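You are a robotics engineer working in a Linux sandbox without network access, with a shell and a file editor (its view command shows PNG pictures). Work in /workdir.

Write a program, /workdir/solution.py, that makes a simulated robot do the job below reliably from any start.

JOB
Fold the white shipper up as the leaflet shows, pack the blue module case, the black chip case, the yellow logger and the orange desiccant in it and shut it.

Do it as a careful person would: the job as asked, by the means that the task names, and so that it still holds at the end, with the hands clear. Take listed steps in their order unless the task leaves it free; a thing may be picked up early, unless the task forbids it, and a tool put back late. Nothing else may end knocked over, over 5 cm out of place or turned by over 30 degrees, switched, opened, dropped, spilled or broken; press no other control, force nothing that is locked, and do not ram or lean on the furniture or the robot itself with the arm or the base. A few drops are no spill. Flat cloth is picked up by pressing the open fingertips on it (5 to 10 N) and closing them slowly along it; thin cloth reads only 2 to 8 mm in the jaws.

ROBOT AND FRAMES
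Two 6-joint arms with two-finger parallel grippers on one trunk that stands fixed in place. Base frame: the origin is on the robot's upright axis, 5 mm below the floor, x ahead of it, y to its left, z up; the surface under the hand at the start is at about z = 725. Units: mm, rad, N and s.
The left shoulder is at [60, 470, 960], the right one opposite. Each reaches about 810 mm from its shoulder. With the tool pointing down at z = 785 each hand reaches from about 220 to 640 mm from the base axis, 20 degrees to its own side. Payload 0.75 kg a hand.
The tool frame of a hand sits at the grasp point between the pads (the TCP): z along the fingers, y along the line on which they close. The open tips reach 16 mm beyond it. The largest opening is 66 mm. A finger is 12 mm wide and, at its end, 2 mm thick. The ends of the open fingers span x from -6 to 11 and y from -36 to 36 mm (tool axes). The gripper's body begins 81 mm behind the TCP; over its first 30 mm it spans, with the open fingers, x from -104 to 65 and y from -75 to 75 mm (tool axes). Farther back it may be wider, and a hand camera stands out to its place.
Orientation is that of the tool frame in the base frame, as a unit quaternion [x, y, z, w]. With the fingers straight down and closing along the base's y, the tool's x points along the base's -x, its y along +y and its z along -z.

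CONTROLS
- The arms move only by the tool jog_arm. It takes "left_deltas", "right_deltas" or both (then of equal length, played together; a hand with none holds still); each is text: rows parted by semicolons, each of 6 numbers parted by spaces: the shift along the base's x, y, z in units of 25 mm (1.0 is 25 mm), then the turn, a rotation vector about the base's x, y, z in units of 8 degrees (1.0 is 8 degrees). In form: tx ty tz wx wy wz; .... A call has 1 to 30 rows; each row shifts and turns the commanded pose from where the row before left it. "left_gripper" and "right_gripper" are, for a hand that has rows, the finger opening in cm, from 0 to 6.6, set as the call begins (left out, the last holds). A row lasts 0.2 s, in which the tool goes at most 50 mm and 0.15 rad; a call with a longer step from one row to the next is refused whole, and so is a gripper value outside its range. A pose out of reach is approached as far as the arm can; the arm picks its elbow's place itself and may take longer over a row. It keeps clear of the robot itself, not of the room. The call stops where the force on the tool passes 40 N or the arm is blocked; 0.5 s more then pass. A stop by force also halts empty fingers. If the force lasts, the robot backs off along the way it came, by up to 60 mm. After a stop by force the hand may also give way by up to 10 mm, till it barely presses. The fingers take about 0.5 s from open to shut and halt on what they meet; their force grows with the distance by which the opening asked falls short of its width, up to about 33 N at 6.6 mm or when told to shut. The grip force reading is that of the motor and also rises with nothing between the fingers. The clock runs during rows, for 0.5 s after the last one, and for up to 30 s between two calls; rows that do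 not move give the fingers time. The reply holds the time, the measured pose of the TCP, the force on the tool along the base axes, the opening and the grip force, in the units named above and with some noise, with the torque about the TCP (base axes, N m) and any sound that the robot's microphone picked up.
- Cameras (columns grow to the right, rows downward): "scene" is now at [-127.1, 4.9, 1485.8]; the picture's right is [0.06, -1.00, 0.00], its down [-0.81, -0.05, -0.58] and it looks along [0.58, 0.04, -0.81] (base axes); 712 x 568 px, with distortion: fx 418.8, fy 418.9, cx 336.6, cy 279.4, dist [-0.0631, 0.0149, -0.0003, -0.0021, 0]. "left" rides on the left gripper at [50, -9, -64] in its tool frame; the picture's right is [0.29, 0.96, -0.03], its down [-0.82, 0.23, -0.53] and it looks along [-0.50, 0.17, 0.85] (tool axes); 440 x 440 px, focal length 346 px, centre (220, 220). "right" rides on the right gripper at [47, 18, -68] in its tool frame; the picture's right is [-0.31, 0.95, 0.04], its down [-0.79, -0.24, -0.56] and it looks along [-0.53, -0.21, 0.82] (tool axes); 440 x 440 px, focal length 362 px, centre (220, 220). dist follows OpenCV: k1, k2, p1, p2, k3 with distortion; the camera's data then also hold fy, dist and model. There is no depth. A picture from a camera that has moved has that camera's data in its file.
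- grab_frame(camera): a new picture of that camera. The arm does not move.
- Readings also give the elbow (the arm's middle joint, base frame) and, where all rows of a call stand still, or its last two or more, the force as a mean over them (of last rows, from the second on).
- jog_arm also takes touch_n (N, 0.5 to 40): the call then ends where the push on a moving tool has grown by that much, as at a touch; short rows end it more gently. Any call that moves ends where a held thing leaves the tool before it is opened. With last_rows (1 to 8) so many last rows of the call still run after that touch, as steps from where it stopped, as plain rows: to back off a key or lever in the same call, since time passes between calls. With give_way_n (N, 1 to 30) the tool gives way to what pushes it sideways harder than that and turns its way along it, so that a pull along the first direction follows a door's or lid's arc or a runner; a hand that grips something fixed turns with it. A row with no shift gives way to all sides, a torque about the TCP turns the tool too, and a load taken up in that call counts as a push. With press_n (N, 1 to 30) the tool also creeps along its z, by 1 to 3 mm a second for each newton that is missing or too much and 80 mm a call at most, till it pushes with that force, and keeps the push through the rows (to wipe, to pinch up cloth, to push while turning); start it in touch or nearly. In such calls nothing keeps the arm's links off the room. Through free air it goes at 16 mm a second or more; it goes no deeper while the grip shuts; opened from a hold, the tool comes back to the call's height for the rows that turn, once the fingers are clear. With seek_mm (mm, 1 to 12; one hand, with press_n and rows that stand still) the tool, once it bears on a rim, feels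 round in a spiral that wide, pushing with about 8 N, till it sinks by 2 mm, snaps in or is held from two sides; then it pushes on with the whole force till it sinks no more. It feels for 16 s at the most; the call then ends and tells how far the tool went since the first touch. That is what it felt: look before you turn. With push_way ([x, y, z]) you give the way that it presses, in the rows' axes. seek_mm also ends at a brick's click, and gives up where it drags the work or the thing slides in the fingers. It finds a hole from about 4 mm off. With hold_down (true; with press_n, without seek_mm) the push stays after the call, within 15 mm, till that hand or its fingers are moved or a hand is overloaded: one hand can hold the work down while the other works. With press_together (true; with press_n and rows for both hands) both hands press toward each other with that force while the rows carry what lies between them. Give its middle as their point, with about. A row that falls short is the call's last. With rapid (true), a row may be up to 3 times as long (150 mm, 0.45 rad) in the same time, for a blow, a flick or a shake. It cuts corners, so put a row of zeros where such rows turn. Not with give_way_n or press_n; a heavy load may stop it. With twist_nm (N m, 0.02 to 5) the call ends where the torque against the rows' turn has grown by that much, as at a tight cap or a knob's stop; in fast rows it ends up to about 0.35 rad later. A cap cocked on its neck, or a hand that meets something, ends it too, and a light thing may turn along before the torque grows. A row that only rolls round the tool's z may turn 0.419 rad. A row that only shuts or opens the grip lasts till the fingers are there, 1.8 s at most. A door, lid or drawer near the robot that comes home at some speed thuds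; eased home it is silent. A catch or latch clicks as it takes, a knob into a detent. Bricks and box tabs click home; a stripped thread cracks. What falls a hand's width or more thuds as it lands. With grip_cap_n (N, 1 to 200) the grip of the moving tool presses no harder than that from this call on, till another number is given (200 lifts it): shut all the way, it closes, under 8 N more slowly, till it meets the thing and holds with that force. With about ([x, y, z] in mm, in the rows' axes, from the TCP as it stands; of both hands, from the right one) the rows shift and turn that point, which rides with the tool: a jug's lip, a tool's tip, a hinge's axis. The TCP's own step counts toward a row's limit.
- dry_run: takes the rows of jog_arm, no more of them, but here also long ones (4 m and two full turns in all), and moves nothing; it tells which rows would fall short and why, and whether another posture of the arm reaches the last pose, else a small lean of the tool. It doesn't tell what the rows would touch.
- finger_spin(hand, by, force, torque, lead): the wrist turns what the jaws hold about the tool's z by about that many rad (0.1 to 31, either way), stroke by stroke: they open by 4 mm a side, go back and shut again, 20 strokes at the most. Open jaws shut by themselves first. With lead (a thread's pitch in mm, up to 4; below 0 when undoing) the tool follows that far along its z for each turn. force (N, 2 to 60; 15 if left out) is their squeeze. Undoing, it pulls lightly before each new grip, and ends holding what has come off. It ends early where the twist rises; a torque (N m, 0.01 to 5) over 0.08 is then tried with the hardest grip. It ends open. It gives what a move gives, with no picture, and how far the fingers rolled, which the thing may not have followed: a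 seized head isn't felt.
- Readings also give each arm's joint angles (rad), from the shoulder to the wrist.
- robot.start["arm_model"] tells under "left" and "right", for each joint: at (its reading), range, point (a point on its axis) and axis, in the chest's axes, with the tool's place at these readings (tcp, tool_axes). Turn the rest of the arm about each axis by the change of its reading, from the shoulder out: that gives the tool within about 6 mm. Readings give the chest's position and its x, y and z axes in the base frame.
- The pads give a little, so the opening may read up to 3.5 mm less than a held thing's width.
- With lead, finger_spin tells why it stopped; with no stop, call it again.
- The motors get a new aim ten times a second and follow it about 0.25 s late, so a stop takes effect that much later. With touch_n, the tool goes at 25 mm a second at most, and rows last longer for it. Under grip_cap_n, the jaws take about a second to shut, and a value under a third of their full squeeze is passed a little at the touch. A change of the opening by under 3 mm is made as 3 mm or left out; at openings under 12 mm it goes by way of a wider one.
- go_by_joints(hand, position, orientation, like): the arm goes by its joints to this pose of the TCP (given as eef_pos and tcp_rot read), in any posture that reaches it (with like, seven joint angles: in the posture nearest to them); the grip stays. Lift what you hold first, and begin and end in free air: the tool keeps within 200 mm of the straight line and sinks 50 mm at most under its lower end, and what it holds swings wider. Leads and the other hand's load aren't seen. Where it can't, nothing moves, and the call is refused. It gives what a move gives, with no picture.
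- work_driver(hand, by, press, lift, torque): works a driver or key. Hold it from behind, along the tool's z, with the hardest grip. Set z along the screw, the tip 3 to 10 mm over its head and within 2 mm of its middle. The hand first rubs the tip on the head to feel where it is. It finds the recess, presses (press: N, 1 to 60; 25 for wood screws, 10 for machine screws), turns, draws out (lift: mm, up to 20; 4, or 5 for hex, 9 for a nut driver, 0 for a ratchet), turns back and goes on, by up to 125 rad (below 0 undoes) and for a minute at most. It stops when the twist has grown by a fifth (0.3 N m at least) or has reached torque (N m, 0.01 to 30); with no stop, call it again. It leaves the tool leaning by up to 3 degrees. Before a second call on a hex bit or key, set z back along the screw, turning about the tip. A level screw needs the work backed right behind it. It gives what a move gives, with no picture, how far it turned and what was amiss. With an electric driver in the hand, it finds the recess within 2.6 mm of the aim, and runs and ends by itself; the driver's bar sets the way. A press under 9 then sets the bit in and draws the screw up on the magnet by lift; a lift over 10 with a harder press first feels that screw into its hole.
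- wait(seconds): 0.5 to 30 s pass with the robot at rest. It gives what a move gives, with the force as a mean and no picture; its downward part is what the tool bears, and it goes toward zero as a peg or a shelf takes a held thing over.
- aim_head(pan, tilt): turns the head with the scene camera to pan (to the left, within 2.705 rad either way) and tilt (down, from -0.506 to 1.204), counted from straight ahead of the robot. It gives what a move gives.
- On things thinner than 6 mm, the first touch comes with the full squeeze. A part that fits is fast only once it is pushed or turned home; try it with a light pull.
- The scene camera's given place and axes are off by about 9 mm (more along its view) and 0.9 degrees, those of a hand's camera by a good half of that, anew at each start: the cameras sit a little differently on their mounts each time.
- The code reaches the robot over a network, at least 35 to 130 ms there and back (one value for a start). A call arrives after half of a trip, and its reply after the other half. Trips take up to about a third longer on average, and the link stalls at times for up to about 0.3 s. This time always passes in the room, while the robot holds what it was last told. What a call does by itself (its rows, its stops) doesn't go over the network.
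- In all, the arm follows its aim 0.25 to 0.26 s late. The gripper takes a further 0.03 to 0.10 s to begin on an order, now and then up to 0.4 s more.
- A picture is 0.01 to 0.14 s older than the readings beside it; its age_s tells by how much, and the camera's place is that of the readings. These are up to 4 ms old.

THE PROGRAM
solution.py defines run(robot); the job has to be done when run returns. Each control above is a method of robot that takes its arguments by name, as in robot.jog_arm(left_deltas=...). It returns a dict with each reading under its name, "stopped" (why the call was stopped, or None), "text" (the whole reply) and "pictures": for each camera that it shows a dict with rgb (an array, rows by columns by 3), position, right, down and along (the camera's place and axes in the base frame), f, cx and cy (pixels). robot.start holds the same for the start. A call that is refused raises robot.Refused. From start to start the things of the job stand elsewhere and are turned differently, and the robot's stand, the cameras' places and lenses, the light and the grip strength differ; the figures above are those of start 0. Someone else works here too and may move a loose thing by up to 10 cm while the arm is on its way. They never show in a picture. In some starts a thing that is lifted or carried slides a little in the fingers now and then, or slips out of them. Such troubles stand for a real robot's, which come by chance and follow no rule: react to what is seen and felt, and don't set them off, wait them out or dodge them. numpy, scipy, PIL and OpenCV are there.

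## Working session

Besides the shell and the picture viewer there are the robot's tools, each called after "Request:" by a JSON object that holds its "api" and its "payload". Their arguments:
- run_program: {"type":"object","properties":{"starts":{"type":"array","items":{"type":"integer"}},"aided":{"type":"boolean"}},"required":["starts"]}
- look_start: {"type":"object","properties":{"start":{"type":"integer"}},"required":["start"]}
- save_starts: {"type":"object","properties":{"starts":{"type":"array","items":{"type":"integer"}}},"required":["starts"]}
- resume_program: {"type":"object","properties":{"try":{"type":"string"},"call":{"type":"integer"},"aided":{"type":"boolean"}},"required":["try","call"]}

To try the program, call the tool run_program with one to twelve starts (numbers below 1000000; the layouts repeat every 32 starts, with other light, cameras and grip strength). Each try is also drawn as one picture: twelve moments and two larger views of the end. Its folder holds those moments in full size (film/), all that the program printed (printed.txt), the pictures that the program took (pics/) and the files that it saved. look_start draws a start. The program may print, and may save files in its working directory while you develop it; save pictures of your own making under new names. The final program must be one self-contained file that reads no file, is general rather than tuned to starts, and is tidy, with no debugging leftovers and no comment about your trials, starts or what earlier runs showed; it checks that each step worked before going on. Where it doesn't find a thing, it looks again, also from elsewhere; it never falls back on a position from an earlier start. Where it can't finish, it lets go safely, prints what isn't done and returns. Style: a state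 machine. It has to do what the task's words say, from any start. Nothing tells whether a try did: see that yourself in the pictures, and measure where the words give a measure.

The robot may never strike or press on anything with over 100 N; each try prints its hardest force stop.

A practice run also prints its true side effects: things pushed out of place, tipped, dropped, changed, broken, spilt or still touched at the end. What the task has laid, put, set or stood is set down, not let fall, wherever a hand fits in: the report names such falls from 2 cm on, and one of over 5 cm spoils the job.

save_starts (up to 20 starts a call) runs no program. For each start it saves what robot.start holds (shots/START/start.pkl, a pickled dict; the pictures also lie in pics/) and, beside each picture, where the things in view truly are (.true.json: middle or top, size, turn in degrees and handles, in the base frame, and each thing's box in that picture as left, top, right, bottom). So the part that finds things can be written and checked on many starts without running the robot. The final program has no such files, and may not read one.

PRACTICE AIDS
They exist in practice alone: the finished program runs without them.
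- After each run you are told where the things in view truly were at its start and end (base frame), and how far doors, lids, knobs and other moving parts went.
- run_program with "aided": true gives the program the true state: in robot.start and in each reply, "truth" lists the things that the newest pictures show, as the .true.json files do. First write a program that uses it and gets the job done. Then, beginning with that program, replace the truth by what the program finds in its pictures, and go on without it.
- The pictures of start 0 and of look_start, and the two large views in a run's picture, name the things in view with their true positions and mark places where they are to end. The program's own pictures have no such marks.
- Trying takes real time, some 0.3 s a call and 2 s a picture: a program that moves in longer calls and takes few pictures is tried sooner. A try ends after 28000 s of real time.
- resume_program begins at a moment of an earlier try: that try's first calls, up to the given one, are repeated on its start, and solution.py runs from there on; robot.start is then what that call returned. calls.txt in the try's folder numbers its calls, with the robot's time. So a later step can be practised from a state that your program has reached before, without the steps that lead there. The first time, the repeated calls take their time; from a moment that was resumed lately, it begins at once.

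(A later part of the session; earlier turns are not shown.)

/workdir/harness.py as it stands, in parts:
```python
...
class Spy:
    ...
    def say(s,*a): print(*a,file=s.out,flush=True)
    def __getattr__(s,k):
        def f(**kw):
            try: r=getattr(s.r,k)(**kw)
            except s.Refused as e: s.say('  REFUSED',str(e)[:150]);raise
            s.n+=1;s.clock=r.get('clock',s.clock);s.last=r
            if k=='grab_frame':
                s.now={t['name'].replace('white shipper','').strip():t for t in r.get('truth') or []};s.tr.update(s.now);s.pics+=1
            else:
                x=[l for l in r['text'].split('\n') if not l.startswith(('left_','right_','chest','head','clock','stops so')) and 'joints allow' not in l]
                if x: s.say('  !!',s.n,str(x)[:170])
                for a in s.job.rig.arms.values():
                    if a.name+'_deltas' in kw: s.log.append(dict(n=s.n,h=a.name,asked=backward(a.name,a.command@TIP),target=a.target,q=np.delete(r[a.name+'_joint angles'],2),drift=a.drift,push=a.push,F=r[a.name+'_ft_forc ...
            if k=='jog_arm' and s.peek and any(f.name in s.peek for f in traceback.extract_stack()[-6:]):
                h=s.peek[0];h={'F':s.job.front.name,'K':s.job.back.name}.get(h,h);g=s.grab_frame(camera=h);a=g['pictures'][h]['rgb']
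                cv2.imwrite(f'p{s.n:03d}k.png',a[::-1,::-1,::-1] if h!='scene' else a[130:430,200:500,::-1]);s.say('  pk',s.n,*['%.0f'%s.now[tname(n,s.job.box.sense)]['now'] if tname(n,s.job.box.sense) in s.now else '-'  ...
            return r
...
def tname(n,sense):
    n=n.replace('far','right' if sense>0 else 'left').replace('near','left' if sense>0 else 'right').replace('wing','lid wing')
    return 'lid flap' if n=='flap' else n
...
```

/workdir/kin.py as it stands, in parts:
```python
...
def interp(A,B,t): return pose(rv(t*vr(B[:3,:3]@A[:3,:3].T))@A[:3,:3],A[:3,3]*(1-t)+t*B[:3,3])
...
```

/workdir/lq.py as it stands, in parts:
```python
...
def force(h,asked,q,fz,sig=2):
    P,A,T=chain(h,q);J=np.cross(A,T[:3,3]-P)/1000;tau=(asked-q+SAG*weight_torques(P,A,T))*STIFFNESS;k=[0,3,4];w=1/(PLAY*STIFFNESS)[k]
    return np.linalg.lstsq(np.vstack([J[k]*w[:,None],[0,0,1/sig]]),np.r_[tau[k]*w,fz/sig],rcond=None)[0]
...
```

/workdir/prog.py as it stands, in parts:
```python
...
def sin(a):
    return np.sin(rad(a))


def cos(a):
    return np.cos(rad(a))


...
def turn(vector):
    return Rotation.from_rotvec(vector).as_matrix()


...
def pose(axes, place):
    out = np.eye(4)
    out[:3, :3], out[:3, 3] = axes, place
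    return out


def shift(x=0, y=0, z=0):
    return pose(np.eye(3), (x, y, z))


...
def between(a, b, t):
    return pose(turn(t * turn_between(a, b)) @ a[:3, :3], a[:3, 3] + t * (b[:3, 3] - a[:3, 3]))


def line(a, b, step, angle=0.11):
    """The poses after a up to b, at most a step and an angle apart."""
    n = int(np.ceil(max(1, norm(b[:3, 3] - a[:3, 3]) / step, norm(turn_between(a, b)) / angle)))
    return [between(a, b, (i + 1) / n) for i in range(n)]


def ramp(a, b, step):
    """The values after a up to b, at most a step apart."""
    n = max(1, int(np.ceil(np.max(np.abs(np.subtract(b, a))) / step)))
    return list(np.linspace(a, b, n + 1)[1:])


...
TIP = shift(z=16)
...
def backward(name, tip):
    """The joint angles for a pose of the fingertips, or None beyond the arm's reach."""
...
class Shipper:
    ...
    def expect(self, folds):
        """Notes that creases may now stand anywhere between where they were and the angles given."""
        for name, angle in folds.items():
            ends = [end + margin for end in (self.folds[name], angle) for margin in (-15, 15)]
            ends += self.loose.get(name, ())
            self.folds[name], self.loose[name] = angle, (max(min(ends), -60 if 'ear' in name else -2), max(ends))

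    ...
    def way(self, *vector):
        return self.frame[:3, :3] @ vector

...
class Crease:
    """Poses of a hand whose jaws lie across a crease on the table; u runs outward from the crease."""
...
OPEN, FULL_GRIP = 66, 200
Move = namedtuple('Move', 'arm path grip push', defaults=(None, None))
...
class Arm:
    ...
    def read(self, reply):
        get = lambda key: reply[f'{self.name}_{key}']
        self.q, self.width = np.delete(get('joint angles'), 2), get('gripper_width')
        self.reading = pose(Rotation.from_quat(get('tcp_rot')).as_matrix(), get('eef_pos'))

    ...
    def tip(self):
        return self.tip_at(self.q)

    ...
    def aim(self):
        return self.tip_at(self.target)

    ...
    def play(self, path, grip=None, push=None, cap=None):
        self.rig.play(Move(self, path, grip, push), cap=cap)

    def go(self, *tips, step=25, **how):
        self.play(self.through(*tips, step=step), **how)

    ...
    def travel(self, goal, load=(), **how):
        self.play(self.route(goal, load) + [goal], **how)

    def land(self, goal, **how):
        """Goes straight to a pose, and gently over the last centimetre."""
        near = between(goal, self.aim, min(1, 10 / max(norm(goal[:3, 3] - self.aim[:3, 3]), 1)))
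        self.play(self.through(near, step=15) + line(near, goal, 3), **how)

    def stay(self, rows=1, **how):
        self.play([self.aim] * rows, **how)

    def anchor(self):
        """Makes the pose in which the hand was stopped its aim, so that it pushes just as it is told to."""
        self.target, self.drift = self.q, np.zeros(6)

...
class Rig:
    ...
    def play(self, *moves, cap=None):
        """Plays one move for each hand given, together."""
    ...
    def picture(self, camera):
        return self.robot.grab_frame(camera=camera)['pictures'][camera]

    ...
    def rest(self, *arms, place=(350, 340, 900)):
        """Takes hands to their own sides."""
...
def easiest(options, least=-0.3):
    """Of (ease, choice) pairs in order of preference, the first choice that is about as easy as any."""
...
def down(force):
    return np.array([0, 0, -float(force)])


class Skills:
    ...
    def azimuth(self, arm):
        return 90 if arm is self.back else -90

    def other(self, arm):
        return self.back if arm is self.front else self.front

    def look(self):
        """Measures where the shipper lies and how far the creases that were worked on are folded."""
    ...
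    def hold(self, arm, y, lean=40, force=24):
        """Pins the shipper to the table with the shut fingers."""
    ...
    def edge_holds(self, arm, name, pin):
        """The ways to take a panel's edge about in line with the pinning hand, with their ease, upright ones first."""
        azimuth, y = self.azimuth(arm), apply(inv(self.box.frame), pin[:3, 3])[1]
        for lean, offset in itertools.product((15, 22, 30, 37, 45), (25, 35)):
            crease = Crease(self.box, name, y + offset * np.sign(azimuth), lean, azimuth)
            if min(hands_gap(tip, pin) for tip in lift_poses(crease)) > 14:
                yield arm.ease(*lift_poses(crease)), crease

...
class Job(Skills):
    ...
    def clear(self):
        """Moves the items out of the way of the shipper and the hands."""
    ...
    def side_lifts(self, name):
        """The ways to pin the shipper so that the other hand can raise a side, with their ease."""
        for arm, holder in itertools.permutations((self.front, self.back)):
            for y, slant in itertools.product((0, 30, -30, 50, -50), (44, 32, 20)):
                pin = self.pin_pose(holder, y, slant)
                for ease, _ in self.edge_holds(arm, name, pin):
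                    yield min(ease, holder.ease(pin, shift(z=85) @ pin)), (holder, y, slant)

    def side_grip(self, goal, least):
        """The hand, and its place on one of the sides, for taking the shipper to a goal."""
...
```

Request:
{"api": "resume_program", "payload": {"try": "095_start10", "call": 60}}

```text
start 10: the program ran to its end; ended at 271 s after 69 calls; force stops 0; side effects: shipper is still touched; picture: runs/097_start10/film.png
truly, at the start (base frame, mm): white shipper middle [477.0, 22.0, 716.0], turned 179.0 degrees; blue module case middle [531.0, 472.0, 723.0], turned 70.0 degrees; white shipper inside top [477.0, 20.0, 717.0], turned 179.0 degrees; black chip case middle [321.0, -405.0, 723.0], turned -74.0 degrees; yellow logger middle [259.0, -496.0, 723.0], turned -22.0 degrees; orange desiccant middle [506.0, 309.0, 724.0], turned 175.0 degrees; white shipper right front ear middle [353.0, 136.0, 716.0], turned to -0.0 degrees (shut 90.0, open 0.0); white shipper wall top middle [479.0, 161.0, 716.0], turned to -0.0 degrees (shut 90.0, open 0.0); white shipper front wall middle [479.0, 133.0, 716.0], turned to -0.0 degrees (shut 90.0, open 0.0); white shipper inner wall middle [480.0, 188.0, 716.0], turned to -0.0 degrees (shut 90.0, open 0.0); white shipper right side middle [351.0, 24.0, 716.0], turned to 0.0 degrees (shut 90.0, open 0.0); white shipper right lid wing middle [357.0, -197.0, 716.0], turned to 0.0 degrees (shut 90.0, open 0.0); white shipper lid middle [473.0, -196.0, 716.0], turned to 0.0 degrees (shut 90.0, open 0.0); white shipper right back ear middle [349.0, -87.0, 716.0], turned to 0.0 degrees (shut 90.0, open 0.0); white shipper left front ear middle [605.0, 132.0, 716.0], turned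 to -0.0 degrees (shut 90.0, open 0.0); white shipper lid flap middle [471.0, -297.0, 716.0], turned to 0.0 degrees (shut 90.0, open 0.0)
truly, at the end (base frame, mm): white shipper middle [486.0, 20.0, 716.0], turned 176.0 degrees; blue module case middle [531.0, 472.0, 723.0], turned 70.0 degrees; white shipper inside top [486.0, 19.0, 717.0], turned 176.0 degrees; black chip case middle [321.0, -405.0, 723.0], turned -74.0 degrees; yellow logger middle [259.0, -496.0, 723.0], turned -22.0 degrees; orange desiccant middle [506.0, 309.0, 724.0], turned 175.0 degrees; white shipper back wall middle [478.0, -90.0, 716.0], turned to 0.0 degrees (shut 90.0, open 0.0); white shipper right side middle [360.0, 30.0, 716.0], turned to 0.1 degrees (shut 90.0, open 0.0); white shipper front wall middle [494.0, 131.0, 716.0], turned to 0.1 degrees (shut 90.0, open 0.0); white shipper left side middle [612.0, 11.0, 716.0], turned to 0.0 degrees (shut 90.0, open 0.0); white shipper wall top middle [496.0, 159.0, 716.0], turned to -0.0 degrees (shut 90.0, open 0.0); white shipper right back ear middle [353.0, -81.0, 716.0], turned to 0.0 degrees (shut 90.0, open 0.0); white shipper right front ear middle [369.0, 142.0, 716.0], turned to 0.0 degrees (shut 90.0, open 0.0); white shipper inner wall middle [498.0, 187.0, 716.0], turned to -0.0 degrees (shut 90.0, open 0.0); white shipper left front ear middle [620.0, 124.0, 716.0], turned to 0.0 degrees (shut 90.0, open 0.0); white shipper lid middle [471.0, -196.0, 716.0], turned to -0.0 degrees (shut 90.0, open 0.0)
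truly, parts that move: white shipper right front ear turns from 90 (shut) to 0 (open) degrees: -0 at the start, -0 to -0 on the way, 0 at the end; white shipper wall top turns from 90 (shut) to 0 (open) degrees: -0 at the start, -0 to -0 on the way, -0 at the end; white shipper front wall turns from 90 (shut) to 0 (open) degrees: -0 at the start, -0 to 0.1 on the way, 0.1 at the end; white shipper inner wall turns from 90 (shut) to 0 (open) degrees: -0 at the start, -0 to -0 on the way, -0 at the end; white shipper right side turns from 90 (shut) to 0 (open) degrees: 0 at the start, 0 to 9 on the way, 0.1 at the end; white shipper right lid wing turns from 90 (shut) to 0 (open) degrees: 0 at the start, 0 to 0 on the way, 0 at the end; white shipper lid turns from 90 (shut) to 0 (open) degrees: 0 at the start, 0 to 0 on the way, -0 at the end; white shipper right back ear turns from 90 (shut) to 0 (open) degrees: 0 at the start, 0 to 0 on the way, 0 at the end
```

```bash
cd /workdir && cat runs/097*/out.txt | cut -c1-220
```

```text
60 square
near side left [0, 44] [-101.5  -35.7    0. ] 2.3293714059226867
   N 10 cap 0 (5 0 w58 g0.6) (-1 1 w59 g3.7) (-0 -1 w59 g4.5) (-1 -1 w60 g5.2) (-1 -2 w59 g5.7)
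   N 16 cap 0 (5 0 w58 g0.5) (-3 1 w59 g5.9) (-45 11 w58 g0.1)
   N 8 cap 3 (5 0 w58 g0.0) (-3 0 w58 g2.2) (-3 0 w58 g2.0) (-29 7 w44 g0.0)
   N 8 cap 5 (4 0 w58 g0.5) (-4 1 w58 g2.2) (-4 1 w53 g4.4) (-35 9 w34 g0.1)
   N 8 cap 7 (5 -0 w58 g0.6) (4 1 w59 g3.6) (-8 1 w37 g4.4) (-40 8 w23 g0.1)
   N 12 cap 7 (4 1 w58 g0.9) (-9 1 w59 g4.0) (-10 1 w50 g5.1) (-47 10 w29 g0.1)
  look 118 ns=-0
   N 9 cap 6 (5 0 w58 g0.4) (5 0 w60 g5.5) (0 1 w56 g4.5) (1 -3 w57 g5.8) (-37 8 w34 g0.1)
  look 129 ns=-0
```

```bash
cd /workdir && cat > ex.py <<'E'
from prog import *
import harness
from lq import force
def probe(j,spy,arm,crease,N,angles,anchor=False,cap=0,W=58,roll=-6):
    holder=j.other(arm);inward,pinning=-j.box.way(*crease.out),holder.push;o=[];side=j.box.way(*np.abs(crease.axis));ref=[]
    def at(a,du=0): return crease.at(crease.length*cos(a)+du,crease.length*sin(a)+crease.corner,roll,-W/2)
    def push(angle):
        along, across = np.interp(angle, (25, 70), (N, N / 2)), min(13 * angle, 160) / crease.length
        return (along * cos(angle) + across * sin(angle)) * inward + down(along * sin(angle) - across * cos(angle))
    def rep(pic=True):
        r=spy.last;w=r[arm.name+'_gripper_width'];s=np.sign(crease.outer);g=r[arm.name+'_grip_force']
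        p=(arm.tip@[0,s*w/2,0,1])[:3];ref.append(p);d=p-ref[0];e=np.nan
        F=force(arm.name,backward(arm.name,arm.command@TIP),arm.q,arm.push[2],6)
        if pic:
            a=j.rig.picture(arm.name)['rgb'];cv2.imwrite(f'p{spy.n:03d}k.png',a[::-1,::-1,::-1]);t=spy.now.get(harness.tname(crease.name,j.box.sense))
            if t: e=crease.length*sin(t['now'])
        o.append('(%.0f,%.0f z%.1f e%.1f g%.1f y%.0f)'%(d@inward,d@side,d[2],e,g,F@side));return d
    arm.travel(at(0,5)@shift(z=-60),grip=W,cap=FULL_GRIP)
    arm.land(at(0,5));arm.stay(3,push=down(6));rep(0);o.clear();z=(arm.tip-at(0,5))[2]@[0,np.sign(crease.outer)*W/2,0,1]
    j.rig.play(Move(arm,line(arm.aim,shift(z=z)@at(0),1.3),push=N*inward+down(4)),Move(holder,[holder.aim],push=pinning-0.55*N*inward));d=rep()
    if cap: arm.stay(4,grip=0,cap=cap);rep()
    for s,e in zip([0]+angles,angles):
        if anchor:
            arm.anchor();here=shift(z=crease.length*sin(s)-d[2])@arm.tip
            arm.play([shift(*(at(a)-at(s))[:3,3])@here for a in ramp(s,e,130/crease.length)],push=push(e))
        else: arm.play([shift(z=z)@at(a) for a in ramp(s,e,130/crease.length)],push=push(e))
        d=rep()
        if d@inward>17: break
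    j.rig.play(Move(arm,[arm.aim],OPEN,down(0)),Move(holder,[holder.aim],push=pinning),cap=FULL_GRIP)
    arm.go(arm.aim@shift(z=-40))
    spy.say(spy.n,'N',N,'A'*anchor,cap,roll,*o)
def diag(j,spy):
    j.rig.rest();j.look()
    for share, least in ((1, 0.2), (0.5, 0.2), (0.25, 0.1), (0.25, -0.3)):
        with suppress(Setback):
            arm,crease=j.side_grip(between(j.box.frame,j.place,share),least);break
    holder,*pin=easiest(j.side_lifts(crease.name));j.hold(holder,*pin,force=23);arm=j.other(holder)
    crease=easiest(j.edge_holds(arm,crease.name,holder.aim))
    probe(j,spy,arm,crease,10,[0,1,2,3,4,6],True)
    probe(j,spy,arm,crease,10,[0,1,2,3,4,6])
    probe(j,spy,arm,crease,6,[0,1,2,4,6,8,10])
    probe(j,spy,arm,crease,10,[0,2,6,10,12,14,16,18,20,23,26,30])
E
```

```text
(no output)
```

Request:
{"api": "resume_program", "payload": {"try": "095_start10", "call": 60, "aided": true}}

```text
start 10: the program ran to its end; ended at 197 s after 62 calls; force stops 0; side effects: shipper is still touched; picture: runs/098_start10/film.png
truly, at the start (base frame, mm): white shipper middle [477.0, 22.0, 716.0], turned 179.0 degrees; blue module case middle [531.0, 472.0, 723.0], turned 70.0 degrees; white shipper inside top [477.0, 20.0, 717.0], turned 179.0 degrees; black chip case middle [321.0, -405.0, 723.0], turned -74.0 degrees; yellow logger middle [259.0, -496.0, 723.0], turned -22.0 degrees; orange desiccant middle [506.0, 309.0, 724.0], turned 175.0 degrees; white shipper right front ear middle [353.0, 136.0, 716.0], turned to -0.0 degrees (shut 90.0, open 0.0); white shipper wall top middle [479.0, 161.0, 716.0], turned to -0.0 degrees (shut 90.0, open 0.0); white shipper front wall middle [479.0, 133.0, 716.0], turned to -0.0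 degrees (shut 90.0, open 0.0); white shipper inner wall middle [480.0, 188.0, 716.0], turned to -0.0 degrees (shut 90.0, open 0.0); white shipper right side middle [351.0, 24.0, 716.0], turned to 0.0 degrees (shut 90.0, open 0.0); white shipper right lid wing middle [357.0, -197.0, 716.0], turned to 0.0 degrees (shut 90.0, open 0.0); white shipper lid middle [473.0, -196.0, 716.0], turned to 0.0 degrees (shut 90.0, open 0.0); white shipper right back ear middle [349.0, -87.0, 716.0], turned to 0.0 degrees (shut 90.0, open 0.0); white shipper left front ear middle [605.0, 132.0, 716.0], turned to -0.0 degrees (shut 90.0, open 0.0); white shipper lid flap middle [471.0, -297.0, 716.0], turned to 0.0 degrees (shut 90.0, open 0.0)
truly, at the end (base frame, mm): white shipper middle [478.0, 22.0, 716.0], turned 179.0 degrees; blue module case middle [531.0, 472.0, 723.0], turned 70.0 degrees; white shipper inside top [478.0, 20.0, 717.0], turned 179.0 degrees; black chip case middle [321.0, -405.0, 723.0], turned -74.0 degrees; yellow logger middle [259.0, -496.0, 723.0], turned -22.0 degrees; orange desiccant middle [506.0, 309.0, 724.0], turned 175.0 degrees; white shipper right side middle [352.0, 25.0, 716.0], turned to 0.0 degrees (shut 90.0, open 0.0); white shipper right front ear middle [354.0, 137.0, 716.0], turned to 0.0 degrees (shut 90.0, open 0.0); white shipper back wall middle [475.0, -89.0, 716.0], turned to 0.0 degrees (shut 90.0, open 0.0); white shipper front wall middle [480.0, 133.0, 716.0], turned to 0.0 degrees (shut 90.0, open 0.0); white shipper left side middle [604.0, 19.0, 716.0], turned to 0.0 degrees (shut 90.0, open 0.0); white shipper wall top middle [481.0, 161.0, 716.0], turned to -0.0 degrees (shut 90.0, open 0.0); white shipper right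 back ear middle [349.0, -86.0, 716.0], turned to 0.0 degrees (shut 90.0, open 0.0); white shipper left front ear middle [606.0, 131.0, 716.0], turned to 0.0 degrees (shut 90.0, open 0.0); white shipper inner wall middle [482.0, 188.0, 716.0], turned to -0.0 degrees (shut 90.0, open 0.0); white shipper lid middle [473.0, -195.0, 716.0], turned to -0.0 degrees (shut 90.0, open 0.0)
truly, parts that move: white shipper right front ear turns from 90 (shut) to 0 (open) degrees: -0 at the start, -0 to -0 on the way, 0 at the end; white shipper wall top turns from 90 (shut) to 0 (open) degrees: -0 at the start, -0 to -0 on the way, -0 at the end; white shipper front wall turns from 90 (shut) to 0 (open) degrees: -0 at the start, -0 to -0 on the way, 0 at the end; white shipper inner wall turns from 90 (shut) to 0 (open) degrees: -0 at the start, -0 to -0 on the way, -0 at the end; white shipper right side turns from 90 (shut) to 0 (open) degrees: 0 at the start, 0 to 0.1 on the way, 0 at the end; white shipper right lid wing turns from 90 (shut) to 0 (open) degrees: 0 at the start, 0 to 0 on the way, 0 at the end; white shipper lid turns from 90 (shut) to 0 (open) degrees: 0 at the start, 0 to 0 on the way, -0 at the end; white shipper right back ear turns from 90 (shut) to 0 (open) degrees: 0 at the start, 0 to 0 on the way, 0 at the end
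```

```bash
cd /workdir && cat runs/098*/out.txt | cut -c1-520
```

```text
60 square
85 N 10 A 0 -6 (6,-2 z-0.3 e0.0 g5.0 y1) (7,-2 z0.0 e0.0 g5.1 y1) (6,-2 z-0.0 e0.0 g4.5 y0) (6,-2 z1.9 e0.0 g4.9 y1) (6,-2 z2.0 e0.0 g3.8 y-1) (33,-14 z7.5 e-0.0 g0.1 y5)
98 N 10  0 -6 (7,-3 z-0.5 e0.1 g3.8 y1) (6,-3 z-0.1 e0.1 g4.0 y2) (7,-2 z1.9 e0.1 g4.6 y1) (31,-12 z8.2 e-0.0 g0.0 y5)
111 N 6  0 -6 (6,-1 z0.2 e0.0 g2.9 y2) (6,-2 z0.1 e0.0 g2.2 y3) (6,1 z2.1 e0.0 g3.4 y1) (18,-4 z6.1 e-0.0 g0.0 y2)
122 N 10  0 -6 (6,-3 z-0.7 e0.0 g3.3 y4) (5,-2 z-0.7 e0.0 g3.9 y3) (26,-8 z8.0 e-0.0 g0.1 y7)
```

```bash
cd /workdir && ls runs/098*/p*k.png | head -8 | tr '\n' ' '; python3 - <<'E'
import cv2,glob,numpy as np
f=sorted(glob.glob('/workdir/runs/098*/p*k.png'))
a=[cv2.imread(f[k]) for k in (0,4)]
cv2.imwrite('/workdir/v/a.png',cv2.resize(np.hstack(a),None,fx=1.45,fy=1.45,interpolation=cv2.INTER_CUBIC))
E
sed -n '/^def hand_parts/,/^def hand_gap/p' src/1_kin.py
```

```text
runs/098_start10/p073k.png runs/098_start10/p075k.png runs/098_start10/p077k.png runs/098_start10/p079k.png runs/098_start10/p081k.png runs/098_start10/p083k.png runs/098_start10/p090k.png runs/098_start10/p092k.png def hand_parts(width):
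    """The corners of convex pieces that enclose a hand, the fingers first."""
    return [(FINGER + [0, width / 2, 0]) * [1, s, 1] for s in (1, -1)] + HAND_PARTS


def padded(part, by):
    return (part[:, None] + corners(*[[-by, by]] * 3)).reshape(-1, 3)


def hand_gap(tip, width, points, load=()):
```

View /workdir/v/a.png

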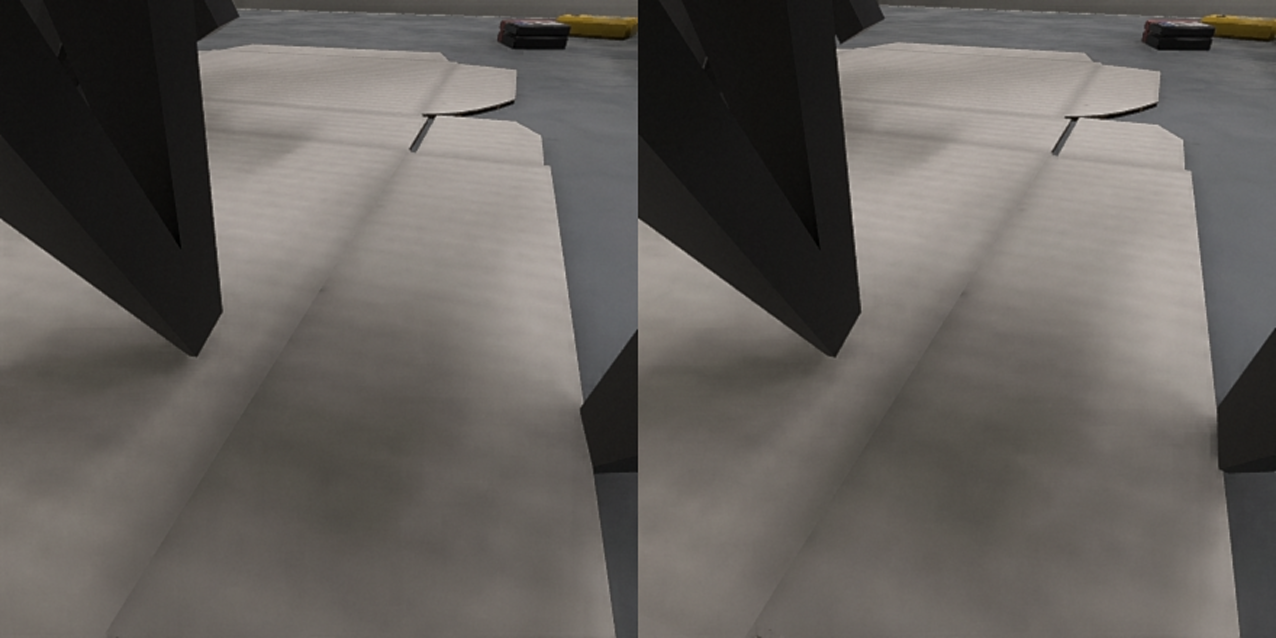

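```bash
cd /workdir && python3 - <<'E'
s=open('ex.py').read()
a=s.index("    probe(j,spy,arm,crease,10,[0,1,2,3,4,6],True)")
s=s[:a]+'''    y=crease.point[1];az=j.azimuth(arm)
    for lean,roll,N,yaw in ((15,-6,10,0),(15,-14,10,0),(15,-22,10,0),(15,-30,10,0),(15,-22,6,0),(15,-6,14,0),(15,-14,14,0),(0,-6,10,0),(0,-14,10,0),(0,-22,10,0),(35,-6,10,0),(35,-20,10,0),(15,-6,10,12),(15,-6,10,-12),(15,-4,10,0)):
        c=Crease(j.box,crease.name,y+(lean==0)*20*np.sign(y),lean,az+yaw)
        try: probe(j,spy,arm,c,N,[4,8,11],roll=roll,tag=(lean,yaw))
        except Setback as e: spy.say(lean,roll,str(e)[:60])
'''
s=s.replace("roll=-6):","roll=-6,tag=''):").replace("spy.say(spy.n,'N',N,'A'*anchor,cap,roll,*o)","spy.say(tag,'N',N,'r',roll,*o)")
s=s.replace("o.append('(%.0f,%.0f z%.1f e%.1f g%.1f y%.0f)'%(d@inward,d@side,d[2],e,g,F@side))","o.append('(%.0f z%.1f e%.1f g%.1f y%.0f)'%(d@inward,d[2],e,g,F@side) if d@inward<17 else 'X')")
open('ex.py','w').write(s)
E
```

```text
(no output)
```

Request:
{"api": "resume_program", "payload": {"try": "095_start10", "call": 60, "aided": true}}

```text
start 10: the program ran to its end; ended at 323 s after 162 calls; force stops 0; side effects: shipper is still touched; picture: runs/099_start10/film.png
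truly, at the start (base frame, mm): white shipper middle [477.0, 22.0, 716.0], turned 179.0 degrees; blue module case middle [531.0, 472.0, 723.0], turned 70.0 degrees; white shipper inside top [477.0, 20.0, 717.0], turned 179.0 degrees; black chip case middle [321.0, -405.0, 723.0], turned -74.0 degrees; yellow logger middle [259.0, -496.0, 723.0], turned -22.0 degrees; orange desiccant middle [506.0, 309.0, 724.0], turned 175.0 degrees; white shipper right front ear middle [353.0, 136.0, 716.0], turned to -0.0 degrees (shut 90.0, open 0.0); white shipper wall top middle [479.0, 161.0, 716.0], turned to -0.0 degrees (shut 90.0, open 0.0); white shipper front wall middle [479.0, 133.0, 716.0], turned to -0.0 degrees (shut 90.0, open 0.0); white shipper inner wall middle [480.0, 188.0, 716.0], turned to -0.0 degrees (shut 90.0, open 0.0); white shipper right side middle [351.0, 24.0, 716.0], turned to 0.0 degrees (shut 90.0, open 0.0); white shipper right lid wing middle [357.0, -197.0, 716.0], turned to 0.0 degrees (shut 90.0, open 0.0); white shipper lid middle [473.0, -196.0, 716.0], turned to 0.0 degrees (shut 90.0, open 0.0); white shipper right back ear middle [349.0, -87.0, 716.0], turned to 0.0 degrees (shut 90.0, open 0.0); white shipper left front ear middle [605.0, 132.0, 716.0], turned to -0.0 degrees (shut 90.0, open 0.0); white shipper lid flap middle [471.0, -297.0, 716.0], turned to 0.0 degrees (shut 90.0, open 0.0)
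truly, at the end (base frame, mm): white shipper middle [482.0, 21.0, 716.0], turned 176.0 degrees; blue module case middle [531.0, 472.0, 723.0], turned 70.0 degrees; white shipper inside top [482.0, 19.0, 717.0], turned 176.0 degrees; black chip case middle [321.0, -405.0, 723.0], turned -74.0 degrees; yellow logger middle [259.0, -496.0, 723.0], turned -22.0 degrees; orange desiccant middle [506.0, 309.0, 724.0], turned 175.0 degrees; white shipper right side middle [356.0, 29.0, 716.0], turned to 0.8 degrees (shut 90.0, open 0.0); white shipper right front ear middle [363.0, 141.0, 716.0], turned to 0.0 degrees (shut 90.0, open 0.0); white shipper back wall middle [475.0, -90.0, 716.0], turned to 0.0 degrees (shut 90.0, open 0.0); white shipper front wall middle [489.0, 132.0, 716.0], turned to 0.0 degrees (shut 90.0, open 0.0); white shipper left side middle [608.0, 13.0, 716.0], turned to 0.0 degrees (shut 90.0, open 0.0); white shipper wall top middle [491.0, 160.0, 716.0], turned to -0.0 degrees (shut 90.0, open 0.0); white shipper right back ear middle [349.0, -81.0, 716.0], turned to 0.1 degrees (shut 90.0, open 0.0); white shipper inner wall middle [493.0, 187.0, 716.0], turned to -0.0 degrees (shut 90.0, open 0.0); white shipper left front ear middle [615.0, 125.0, 716.0], turned to 0.0 degrees (shut 90.0, open 0.0); white shipper lid middle [468.0, -196.0, 716.0], turned to -0.0 degrees (shut 90.0, open 0.0)
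truly, parts that move: white shipper right front ear turns from 90 (shut) to 0 (open) degrees: -0 at the start, -0 to -0 on the way, 0 at the end; white shipper wall top turns from 90 (shut) to 0 (open) degrees: -0 at the start, -0 to -0 on the way, -0 at the end; white shipper front wall turns from 90 (shut) to 0 (open) degrees: -0 at the start, -0 to -0 on the way, 0 at the end; white shipper inner wall turns from 90 (shut) to 0 (open) degrees: -0 at the start, -0 to -0 on the way, -0 at the end; white shipper right side turns from 90 (shut) to 0 (open) degrees: 0 at the start, 0 to 10.7 on the way, 0.8 at the end; white shipper right lid wing turns from 90 (shut) to 0 (open) degrees: 0 at the start, 0 to 0 on the way, 0 at the end; white shipper lid turns from 90 (shut) to 0 (open) degrees: 0 at the start, 0 to 0 on the way, -0 at the end; white shipper right back ear turns from 90 (shut) to 0 (open) degrees: 0 at the start, 0 to 0.1 on the way, 0.1 at the end
```

```bash
cd /workdir && cat runs/099*/out.txt | cut -c1-220
```

```text
60 square
(15, 0) N 10 r -6 (6 z-0.4 e0.1 g4.0 y1) X
(15, 0) N 10 r -14 (6 z-0.4 e0.0 g4.6 y3) (6 z3.0 e3.2 g5.1 y4) (7 z4.7 e5.0 g5.1 y1) (6 z6.9 e7.3 g4.8 y1)
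(15, 0) N 10 r -22 (6 z-0.2 e0.0 g2.5 y1) (7 z2.1 e1.9 g6.2 y3) (7 z5.0 e4.9 g5.4 y4) (7 z7.1 e7.6 g4.5 y3)
(15, 0) N 10 r -30 (0 z-0.3 e0.0 g2.3 y11) (9 z0.6 e0.8 g5.0 y-1) X
(15, 0) N 6 r -22 (1 z0.5 e0.7 g2.8 y5) (9 z2.1 e1.9 g3.2 y5) (9 z5.3 e5.5 g2.0 y5) X
(15, 0) N 14 r -6 (12 z0.7 e0.2 g4.3 y-0) X
(15, 0) N 14 r -14 (11 z0.4 e0.0 g4.0 y2) X
(0, 0) N 10 r -6 (11 z-0.1 e0.0 g3.5 y2) (11 z3.2 e3.5 g4.7 y2) (12 z6.6 e7.0 g4.3 y2) (12 z8.6 e9.1 g3.5 y1)
(0, 0) N 10 r -14 (11 z0.6 e0.0 g3.3 y0) (10 z3.5 e3.6 g4.1 y4) (11 z7.2 e6.4 g4.0 y3) (11 z9.1 e8.4 g3.0 y2)
(0, 0) N 10 r -22 (10 z-0.3 e-0.0 g2.5 y2) (11 z3.5 e3.7 g4.3 y4) X
(35, 0) N 10 r -6 (11 z0.8 e0.6 g4.2 y11) X
35 -20 the left hand does not reach that far
(15, 12) N 10 r -6 (9 z0.1 e0.3 g4.5 y6) (9 z3.1 e3.8 g4.0 y7) (9 z6.4 e6.6 g4.4 y6) (10 z8.7 e8.9 g4.6 y5)
(15, -12) N 10 r -6 (10 z0.4 e-0.0 g3.1 y3) X
(15, 0) N 10 r -4 (12 z0.7 e0.8 g3.1 y4) X
```

```bash
cd /workdir; python3 - <<'E'
s=open('ex.py').read()
a=s.index("    for lean,roll,N,yaw in")
s=s[:a]+'''    for lean,roll,N,yaw in ((15,-6,10,12),(15,-6,7,12),(15,-6,10,22),(0,-6,10,12),(30,-6,10,12),(30,-6,10,22),(15,-12,10,12),(15,-6,13,12)):
        c=Crease(j.box,crease.name,y+(lean==0)*20*np.sign(y),lean,az)
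        try: probe(j,spy,arm,c,N,[4,10],roll=roll,tag=(lean,yaw),yaw=yaw)
        except Setback as e: spy.say(lean,roll,str(e)[:60])
    j.rig.rest(arm);j.look()
    probe(j,spy,arm,Crease(j.box,crease.name,y,15,az),10,[10,13,16,19,22,26,30,36,44,52,60],yaw=12)
'''
s=s.replace("tag=''):","tag='',yaw=0):").replace("    def at(a,du=0): return crease.at(crease.length*cos(a)+du,crease.length*sin(a)+crease.corner,roll,-W/2)","""    c=crease;sg=np.sign(np.cross(c.out,c.axes[:,0])[2]);axes=turn(rad(roll)*c.axis)@rz(rad(yaw)*sg)@c.axes;vertex=np.array([9,W/2*np.sign(c.axes[:,1]@c.out),0])
    def at(a,du=0): return j.box.put(pose(axes,c.point+(c.length*cos(a)+du)*c.out+[0,0,c.length*sin(a)+.2]-axes@vertex))""").replace("spy.say(tag,","spy.say(tag,sg,").replace("if d@inward<17 else","if d@inward<17+d[2]*.6 else").replace("if d@inward>17:","if d@inward>17+d[2]*.6:")
open('ex.py','w').write(s)
E
```

```text
(no output)
```

Request:
{"api": "resume_program", "payload": {"try": "095_start10", "call": 60, "aided": true}}

```text
start 10: the program ran to its end; ended at 271 s after 115 calls; force stops 0; side effects: shipper is still touched; picture: runs/100_start10/film.png
truly, at the start (base frame, mm): white shipper middle [477.0, 22.0, 716.0], turned 179.0 degrees; blue module case middle [531.0, 472.0, 723.0], turned 70.0 degrees; white shipper inside top [477.0, 20.0, 717.0], turned 179.0 degrees; black chip case middle [321.0, -405.0, 723.0], turned -74.0 degrees; yellow logger middle [259.0, -496.0, 723.0], turned -22.0 degrees; orange desiccant middle [506.0, 309.0, 724.0], turned 175.0 degrees; white shipper right front ear middle [353.0, 136.0, 716.0], turned to -0.0 degrees (shut 90.0, open 0.0); white shipper wall top middle [479.0, 161.0, 716.0], turned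 to -0.0 degrees (shut 90.0, open 0.0); white shipper front wall middle [479.0, 133.0, 716.0], turned to -0.0 degrees (shut 90.0, open 0.0); white shipper inner wall middle [480.0, 188.0, 716.0], turned to -0.0 degrees (shut 90.0, open 0.0); white shipper right side middle [351.0, 24.0, 716.0], turned to 0.0 degrees (shut 90.0, open 0.0); white shipper right lid wing middle [357.0, -197.0, 716.0], turned to 0.0 degrees (shut 90.0, open 0.0); white shipper lid middle [473.0, -196.0, 716.0], turned to 0.0 degrees (shut 90.0, open 0.0); white shipper right back ear middle [349.0, -87.0, 716.0], turned to 0.0 degrees (shut 90.0, open 0.0); white shipper left front ear middle [605.0, 132.0, 716.0], turned to -0.0 degrees (shut 90.0, open 0.0); white shipper lid flap middle [471.0, -297.0, 716.0], turned to 0.0 degrees (shut 90.0, open 0.0)
truly, at the end (base frame, mm): white shipper middle [481.0, 22.0, 716.0], turned 177.0 degrees; blue module case middle [531.0, 472.0, 723.0], turned 70.0 degrees; white shipper inside top [481.0, 20.0, 717.0], turned 177.0 degrees; black chip case middle [321.0, -405.0, 723.0], turned -74.0 degrees; yellow logger middle [259.0, -496.0, 723.0], turned -22.0 degrees; orange desiccant middle [506.0, 309.0, 724.0], turned 175.0 degrees; white shipper right side middle [355.0, 29.0, 716.0], turned to 0.2 degrees (shut 90.0, open 0.0); white shipper back wall middle [474.0, -89.0, 716.0], turned to 0.0 degrees (shut 90.0, open 0.0); white shipper right front ear middle [361.0, 141.0, 716.0], turned to 0.0 degrees (shut 90.0, open 0.0); white shipper front wall middle [487.0, 133.0, 716.0], turned to 0.0 degrees (shut 90.0, open 0.0); white shipper left side middle [607.0, 15.0, 716.0], turned to 0.0 degrees (shut 90.0, open 0.0); white shipper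 wall top middle [489.0, 161.0, 716.0], turned to -0.0 degrees (shut 90.0, open 0.0); white shipper right back ear middle [349.0, -81.0, 716.0], turned to 0.1 degrees (shut 90.0, open 0.0); white shipper inner wall middle [490.0, 188.0, 716.0], turned to -0.0 degrees (shut 90.0, open 0.0); white shipper left front ear middle [613.0, 127.0, 716.0], turned to 0.0 degrees (shut 90.0, open 0.0); white shipper lid middle [468.0, -195.0, 716.0], turned to -0.0 degrees (shut 90.0, open 0.0)
truly, parts that move: white shipper right front ear turns from 90 (shut) to 0 (open) degrees: -0 at the start, -0 to -0 on the way, 0 at the end; white shipper wall top turns from 90 (shut) to 0 (open) degrees: -0 at the start, -0 to -0 on the way, -0 at the end; white shipper front wall turns from 90 (shut) to 0 (open) degrees: -0 at the start, -0 to -0 on the way, 0 at the end; white shipper inner wall turns from 90 (shut) to 0 (open) degrees: -0 at the start, -0 to -0 on the way, -0 at the end; white shipper right side turns from 90 (shut) to 0 (open) degrees: 0 at the start, 0 to 14.1 on the way, 0.2 at the end; white shipper right lid wing turns from 90 (shut) to 0 (open) degrees: 0 at the start, 0 to 0 on the way, 0 at the end; white shipper lid turns from 90 (shut) to 0 (open) degrees: 0 at the start, 0 to 0 on the way, -0 at the end; white shipper right back ear turns from 90 (shut) to 0 (open) degrees: 0 at the start, 0 to 0.1 on the way, 0.1 at the end
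```

```bash
cd /workdir && cat runs/100*/out.txt | cut -c1-420
```

```text
60 square
(15, 12) 1.0 N 10 r -6 (6 z-0.3 e0.0 g3.2 y2) (7 z3.3 e2.9 g3.9 y2) (7 z7.8 e7.6 g4.0 y3)
(15, 12) 1.0 N 7 r -6 (6 z0.2 e0.0 g2.9 y-1) (6 z3.4 e4.0 g3.3 y0) (7 z8.9 e8.3 g2.4 y0)
(15, 22) 1.0 N 10 r -6 (8 z-0.1 e-0.0 g3.7 y1) (8 z1.8 e2.3 g4.6 y-0) (9 z7.4 e7.6 g5.0 y-1)
(0, 12) 1.0 N 10 r -6 (8 z0.2 e0.0 g4.6 y-1) (8 z4.1 e4.3 g4.5 y1) (9 z8.3 e7.8 g4.9 y3)
(30, 12) 1.0 N 10 r -6 (10 z-0.1 e-0.0 g3.7 y1) (9 z1.8 e2.5 g4.2 y1) (10 z5.9 e6.3 g5.5 y-1)
(30, 22) 1.0 N 10 r -6 (7 z-0.2 e0.1 g4.2 y-3) (7 z1.5 e2.2 g5.4 y-3) (7 z7.4 e7.8 g4.1 y-1)
(15, 12) 1.0 N 10 r -12 (-0 z-0.5 e0.0 g2.7 y2) (10 z2.1 e2.0 g3.9 y1) (10 z7.0 e7.2 g3.7 y2)
(15, 12) 1.0 N 13 r -6 (11 z0.3 e-0.0 g4.5 y-0) (11 z1.9 e2.3 g6.2 y1) (12 z7.5 e7.5 g4.7 y2)
 1.0 N 10 r -6 (8 z-0.0 e-0.0 g4.8 y0) (8 z7.7 e7.5 g6.2 y3) (8 z9.4 e9.1 g6.7 y-0) (9 z10.3 e9.9 g6.5 y-3) (9 z11.9 e7.3 g5.0 y-2) X
```

```bash
cd /workdir && python3 - <<'E'
s=open('ex.py').read()
a=s.index("    for lean,roll,N,yaw in")
s=s[:a]+'''    for N,h,follow in ((10,1,0),(7,1,0),(7,0,0),(8,1.6,0),(8,0.8,.6),(8,0,1)):
        if j.box.folds[crease.name]>4: break
        j.box.expect({crease.name:20})
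        try: probe(j,spy,arm,Crease(j.box,crease.name,y,15,az),N,[10,14,17,20,24,30,40,55],yaw=12,h=h,follow=follow,tag=(h,follow))
        except Setback as e: spy.say(str(e)[:60])
        j.rig.rest(arm);j.look()
'''
s=s.replace("yaw=0):","yaw=0,h=0,follow=0):").replace("    def at(a,du=0): return j.box.put(pose(axes,c.point+(c.length*cos(a)+du)*c.out+[0,0,c.length*sin(a)+.2]-axes@vertex))","""    def at(a,du=0):
        A=turn(rad(follow*min(a,20))*c.axis)@axes;return j.box.put(pose(A,c.point+(c.length*cos(a)+du)*c.out+[0,0,c.length*sin(a)+.2]-A@vertex))""").replace("    if cap: arm.stay","""    if h:
        arm.stay(2,push=-1*inward);z+=h;arm.play([shift(z=z)@at(0)]*2);rep(0);arm.stay(3,push=N*inward);rep()
    if cap: arm.stay""")
open('ex.py','w').write(s)
E
```

```text
(no output)
```

Request:
{"api": "resume_program", "payload": {"try": "095_start10", "call": 60, "aided": true}}

```text
start 10: the program ran to its end; ended at 268 s after 98 calls; force stops 0; side effects: shipper is still touched; picture: runs/101_start10/film.png
truly, at the start (base frame, mm): white shipper middle [477.0, 22.0, 716.0], turned 179.0 degrees; blue module case middle [531.0, 472.0, 723.0], turned 70.0 degrees; white shipper inside top [477.0, 20.0, 717.0], turned 179.0 degrees; black chip case middle [321.0, -405.0, 723.0], turned -74.0 degrees; yellow logger middle [259.0, -496.0, 723.0], turned -22.0 degrees; orange desiccant middle [506.0, 309.0, 724.0], turned 175.0 degrees; white shipper right front ear middle [353.0, 136.0, 716.0], turned to -0.0 degrees (shut 90.0, open 0.0); white shipper wall top middle [479.0, 161.0, 716.0], turned to -0.0 degrees (shut 90.0, open 0.0); white shipper front wall middle [479.0, 133.0, 716.0], turned to -0.0 degrees (shut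 90.0, open 0.0); white shipper inner wall middle [480.0, 188.0, 716.0], turned to -0.0 degrees (shut 90.0, open 0.0); white shipper right side middle [351.0, 24.0, 716.0], turned to 0.0 degrees (shut 90.0, open 0.0); white shipper right lid wing middle [357.0, -197.0, 716.0], turned to 0.0 degrees (shut 90.0, open 0.0); white shipper lid middle [473.0, -196.0, 716.0], turned to 0.0 degrees (shut 90.0, open 0.0); white shipper right back ear middle [349.0, -87.0, 716.0], turned to 0.0 degrees (shut 90.0, open 0.0); white shipper left front ear middle [605.0, 132.0, 716.0], turned to -0.0 degrees (shut 90.0, open 0.0); white shipper lid flap middle [471.0, -297.0, 716.0], turned to 0.0 degrees (shut 90.0, open 0.0)
truly, at the end (base frame, mm): white shipper middle [478.0, 22.0, 716.0], turned 179.0 degrees; blue module case middle [531.0, 472.0, 723.0], turned 70.0 degrees; white shipper inside top [478.0, 21.0, 717.0], turned 179.0 degrees; black chip case middle [321.0, -405.0, 723.0], turned -74.0 degrees; yellow logger middle [259.0, -496.0, 723.0], turned -22.0 degrees; orange desiccant middle [506.0, 309.0, 724.0], turned 175.0 degrees; white shipper back wall middle [475.0, -89.0, 716.0], turned to 0.0 degrees (shut 90.0, open 0.0); white shipper front wall middle [481.0, 134.0, 716.0], turned to 0.0 degrees (shut 90.0, open 0.0); white shipper right side middle [352.0, 26.0, 716.0], turned to 0.1 degrees (shut 90.0, open 0.0); white shipper left side middle [604.0, 19.0, 716.0], turned to 0.0 degrees (shut 90.0, open 0.0); white shipper wall top middle [481.0, 161.0, 716.0], turned to -0.0 degrees (shut 90.0, open 0.0); white shipper right back ear middle [349.0, -85.0, 716.0], turned to 0.0 degrees (shut 90.0, open 0.0); white shipper right front ear middle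 [355.0, 138.0, 716.0], turned to 0.0 degrees (shut 90.0, open 0.0); white shipper left front ear middle [607.0, 131.0, 716.0], turned to 0.0 degrees (shut 90.0, open 0.0); white shipper inner wall middle [482.0, 189.0, 716.0], turned to -0.0 degrees (shut 90.0, open 0.0); white shipper lid middle [472.0, -195.0, 716.0], turned to -0.0 degrees (shut 90.0, open 0.0)
truly, parts that move: white shipper right front ear turns from 90 (shut) to 0 (open) degrees: -0 at the start, -0 to -0 on the way, 0 at the end; white shipper wall top turns from 90 (shut) to 0 (open) degrees: -0 at the start, -0 to -0 on the way, -0 at the end; white shipper front wall turns from 90 (shut) to 0 (open) degrees: -0 at the start, -0 to -0 on the way, 0 at the end; white shipper inner wall turns from 90 (shut) to 0 (open) degrees: -0 at the start, -0 to -0 on the way, -0 at the end; white shipper right side turns from 90 (shut) to 0 (open) degrees: 0 at the start, 0 to 12.1 on the way, 0.1 at the end; white shipper right lid wing turns from 90 (shut) to 0 (open) degrees: 0 at the start, 0 to 0 on the way, 0 at the end; white shipper lid turns from 90 (shut) to 0 (open) degrees: 0 at the start, 0 to 0 on the way, -0 at the end; white shipper right back ear turns from 90 (shut) to 0 (open) degrees: 0 at the start, 0 to 0 on the way, 0 at the end
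```

```bash
cd /workdir && cat runs/101*/out.txt | cut -c1-420
```

```text
60 square
(1, 0) 1.0 N 10 r -6 (6 z0.1 e0.0 g4.2 y3) (6 z3.3 enan g0.2 y1) X X
  look 83 ns=-1/0
(1, 0) 1.0 N 7 r -6 (3 z0.0 e0.0 g1.4 y-1) (3 z1.0 enan g0.0 y2) X X
  look 98 ns=-1/0
(0, 0) 1.0 N 7 r -6 (6 z0.2 e0.0 g2.5 y1) (7 z7.0 e7.7 g2.8 y1) (16 z15.1 e-0.0 g0.0 y4) X
  look 113 ns=-1/0
(1.6, 0) 1.0 N 8 r -6 (6 z-0.2 e0.0 g2.7 y-1) (4 z1.9 enan g0.1 y1) X X
  look 128 ns=-1/0
(0.8, 0.6) 1.0 N 8 r -6 (6 z0.3 e0.0 g2.8 y2) (6 z0.3 enan g1.6 y1) (7 z1.2 e0.7 g3.7 y4) (23 z13.1 e0.0 g0.0 y-4) X
  look 145 ns=-1/0
(0, 1) 1.0 N 8 r -6 (7 z0.7 e-0.0 g2.3 y-0) (7 z10.6 e10.3 g3.4 y-2) X
  look 158 ns=-1/0
```

```bash
cd /workdir && python3 - <<'E'
s=open('ex.py').read()
a=s.index("    for N,h,follow in")
s=s[:a]+'''    for N,lean,yaw,roll,follow,angles in ((10,15,12,-6,0,[11,13,14,15,15,15.7,16.4,16.4,17,17.6,17.6,18.2,19,20]),(10,0,0,-6,0,[11,14,17,20,30]),(10,15,12,-22,0,[11,14,17,20,30]),(12,15,12,-6,-1.3,[11,14,17,20,30]),(17,15,12,-6,0,[11,14,17,20,30])):
        if j.box.folds[crease.name]>3: break
        j.box.expect({crease.name:10})
        try: probe(j,spy,arm,Crease(j.box,crease.name,y+(lean==0)*20*np.sign(y),lean,az),N,angles,yaw=yaw,roll=roll,follow=follow,tag=(lean,follow))
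        except Setback as e: spy.say(str(e)[:60])
        j.rig.rest(arm);j.look()
'''
s=s.replace("if d@inward<17+d[2]*.6 else 'X')","if d@inward<17+d[2]*.6 else 'X%.1f'%e)")
open('ex.py','w').write(s)
E
```

```text
(no output)
```

Request:
{"api": "resume_program", "payload": {"try": "095_start10", "call": 60, "aided": true}}

```text
start 10: the program ran to its end; ended at 195 s after 64 calls; force stops 0; side effects: shipper is still touched; picture: runs/102_start10/film.png
truly, at the start (base frame, mm): white shipper middle [477.0, 22.0, 716.0], turned 179.0 degrees; blue module case middle [531.0, 472.0, 723.0], turned 70.0 degrees; white shipper inside top [477.0, 20.0, 717.0], turned 179.0 degrees; black chip case middle [321.0, -405.0, 723.0], turned -74.0 degrees; yellow logger middle [259.0, -496.0, 723.0], turned -22.0 degrees; orange desiccant middle [506.0, 309.0, 724.0], turned 175.0 degrees; white shipper right front ear middle [353.0, 136.0, 716.0], turned to -0.0 degrees (shut 90.0, open 0.0); white shipper wall top middle [479.0, 161.0, 716.0], turned to -0.0 degrees (shut 90.0, open 0.0); white shipper front wall middle [479.0, 133.0, 716.0], turned to -0.0 degrees (shut 90.0, open 0.0); white shipper inner wall middle [480.0, 188.0, 716.0], turned to -0.0 degrees (shut 90.0, open 0.0); white shipper right side middle [351.0, 24.0, 716.0], turned to 0.0 degrees (shut 90.0, open 0.0); white shipper right lid wing middle [357.0, -197.0, 716.0], turned to 0.0 degrees (shut 90.0, open 0.0); white shipper lid middle [473.0, -196.0, 716.0], turned to 0.0 degrees (shut 90.0, open 0.0); white shipper right back ear middle [349.0, -87.0, 716.0], turned to 0.0 degrees (shut 90.0, open 0.0); white shipper left front ear middle [605.0, 132.0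, 716.0], turned to -0.0 degrees (shut 90.0, open 0.0); white shipper lid flap middle [471.0, -297.0, 716.0], turned to 0.0 degrees (shut 90.0, open 0.0)
truly, at the end (base frame, mm): white shipper middle [478.0, 22.0, 716.0], turned 179.0 degrees; blue module case middle [531.0, 472.0, 723.0], turned 70.0 degrees; white shipper inside top [478.0, 20.0, 717.0], turned 179.0 degrees; black chip case middle [321.0, -405.0, 723.0], turned -74.0 degrees; yellow logger middle [259.0, -496.0, 723.0], turned -22.0 degrees; orange desiccant middle [506.0, 309.0, 724.0], turned 175.0 degrees; white shipper back wall middle [475.0, -89.0, 716.0], turned to 0.0 degrees (shut 90.0, open 0.0); white shipper front wall middle [480.0, 133.0, 716.0], turned to 0.0 degrees (shut 90.0, open 0.0); white shipper right side middle [352.0, 25.0, 718.0], turned to 5.2 degrees (shut 90.0, open 0.0); white shipper left side middle [604.0, 19.0, 716.0], turned to 0.0 degrees (shut 90.0, open 0.0); white shipper wall top middle [481.0, 161.0, 716.0], turned to -0.0 degrees (shut 90.0, open 0.0); white shipper right back ear middle [349.0, -86.0, 718.0], turned to 0.0 degrees (shut 90.0, open 0.0); white shipper right front ear middle [354.0, 137.0, 718.0], turned to 0.0 degrees (shut 90.0, open 0.0); white shipper left front ear middle [606.0, 132.0, 716.0], turned to 0.0 degrees (shut 90.0, open 0.0); white shipper inner wall middle [481.0, 188.0, 716.0], turned to -0.0 degrees (shut 90.0, open 0.0); white shipper lid middle [473.0, -195.0, 716.0], turned to -0.0 degrees (shut 90.0, open 0.0)
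truly, parts that move: white shipper right front ear turns from 90 (shut) to 0 (open) degrees: -0 at the start, -0 to -0 on the way, 0 at the end; white shipper wall top turns from 90 (shut) to 0 (open) degrees: -0 at the start, -0 to -0 on the way, -0 at the end; white shipper front wall turns from 90 (shut) to 0 (open) degrees: -0 at the start, -0 to -0 on the way, 0 at the end; white shipper inner wall turns from 90 (shut) to 0 (open) degrees: -0 at the start, -0 to -0 on the way, -0 at the end; white shipper right side turns from 90 (shut) to 0 (open) degrees: 0 at the start, 0 to 23.4 on the way, 5.2 at the end; white shipper right lid wing turns from 90 (shut) to 0 (open) degrees: 0 at the start, 0 to 0 on the way, 0 at the end; white shipper lid turns from 90 (shut) to 0 (open) degrees: 0 at the start, 0 to 0 on the way, -0 at the end; white shipper right back ear turns from 90 (shut) to 0 (open) degrees: 0 at the start, 0 to 0 on the way, 0 at the end
```

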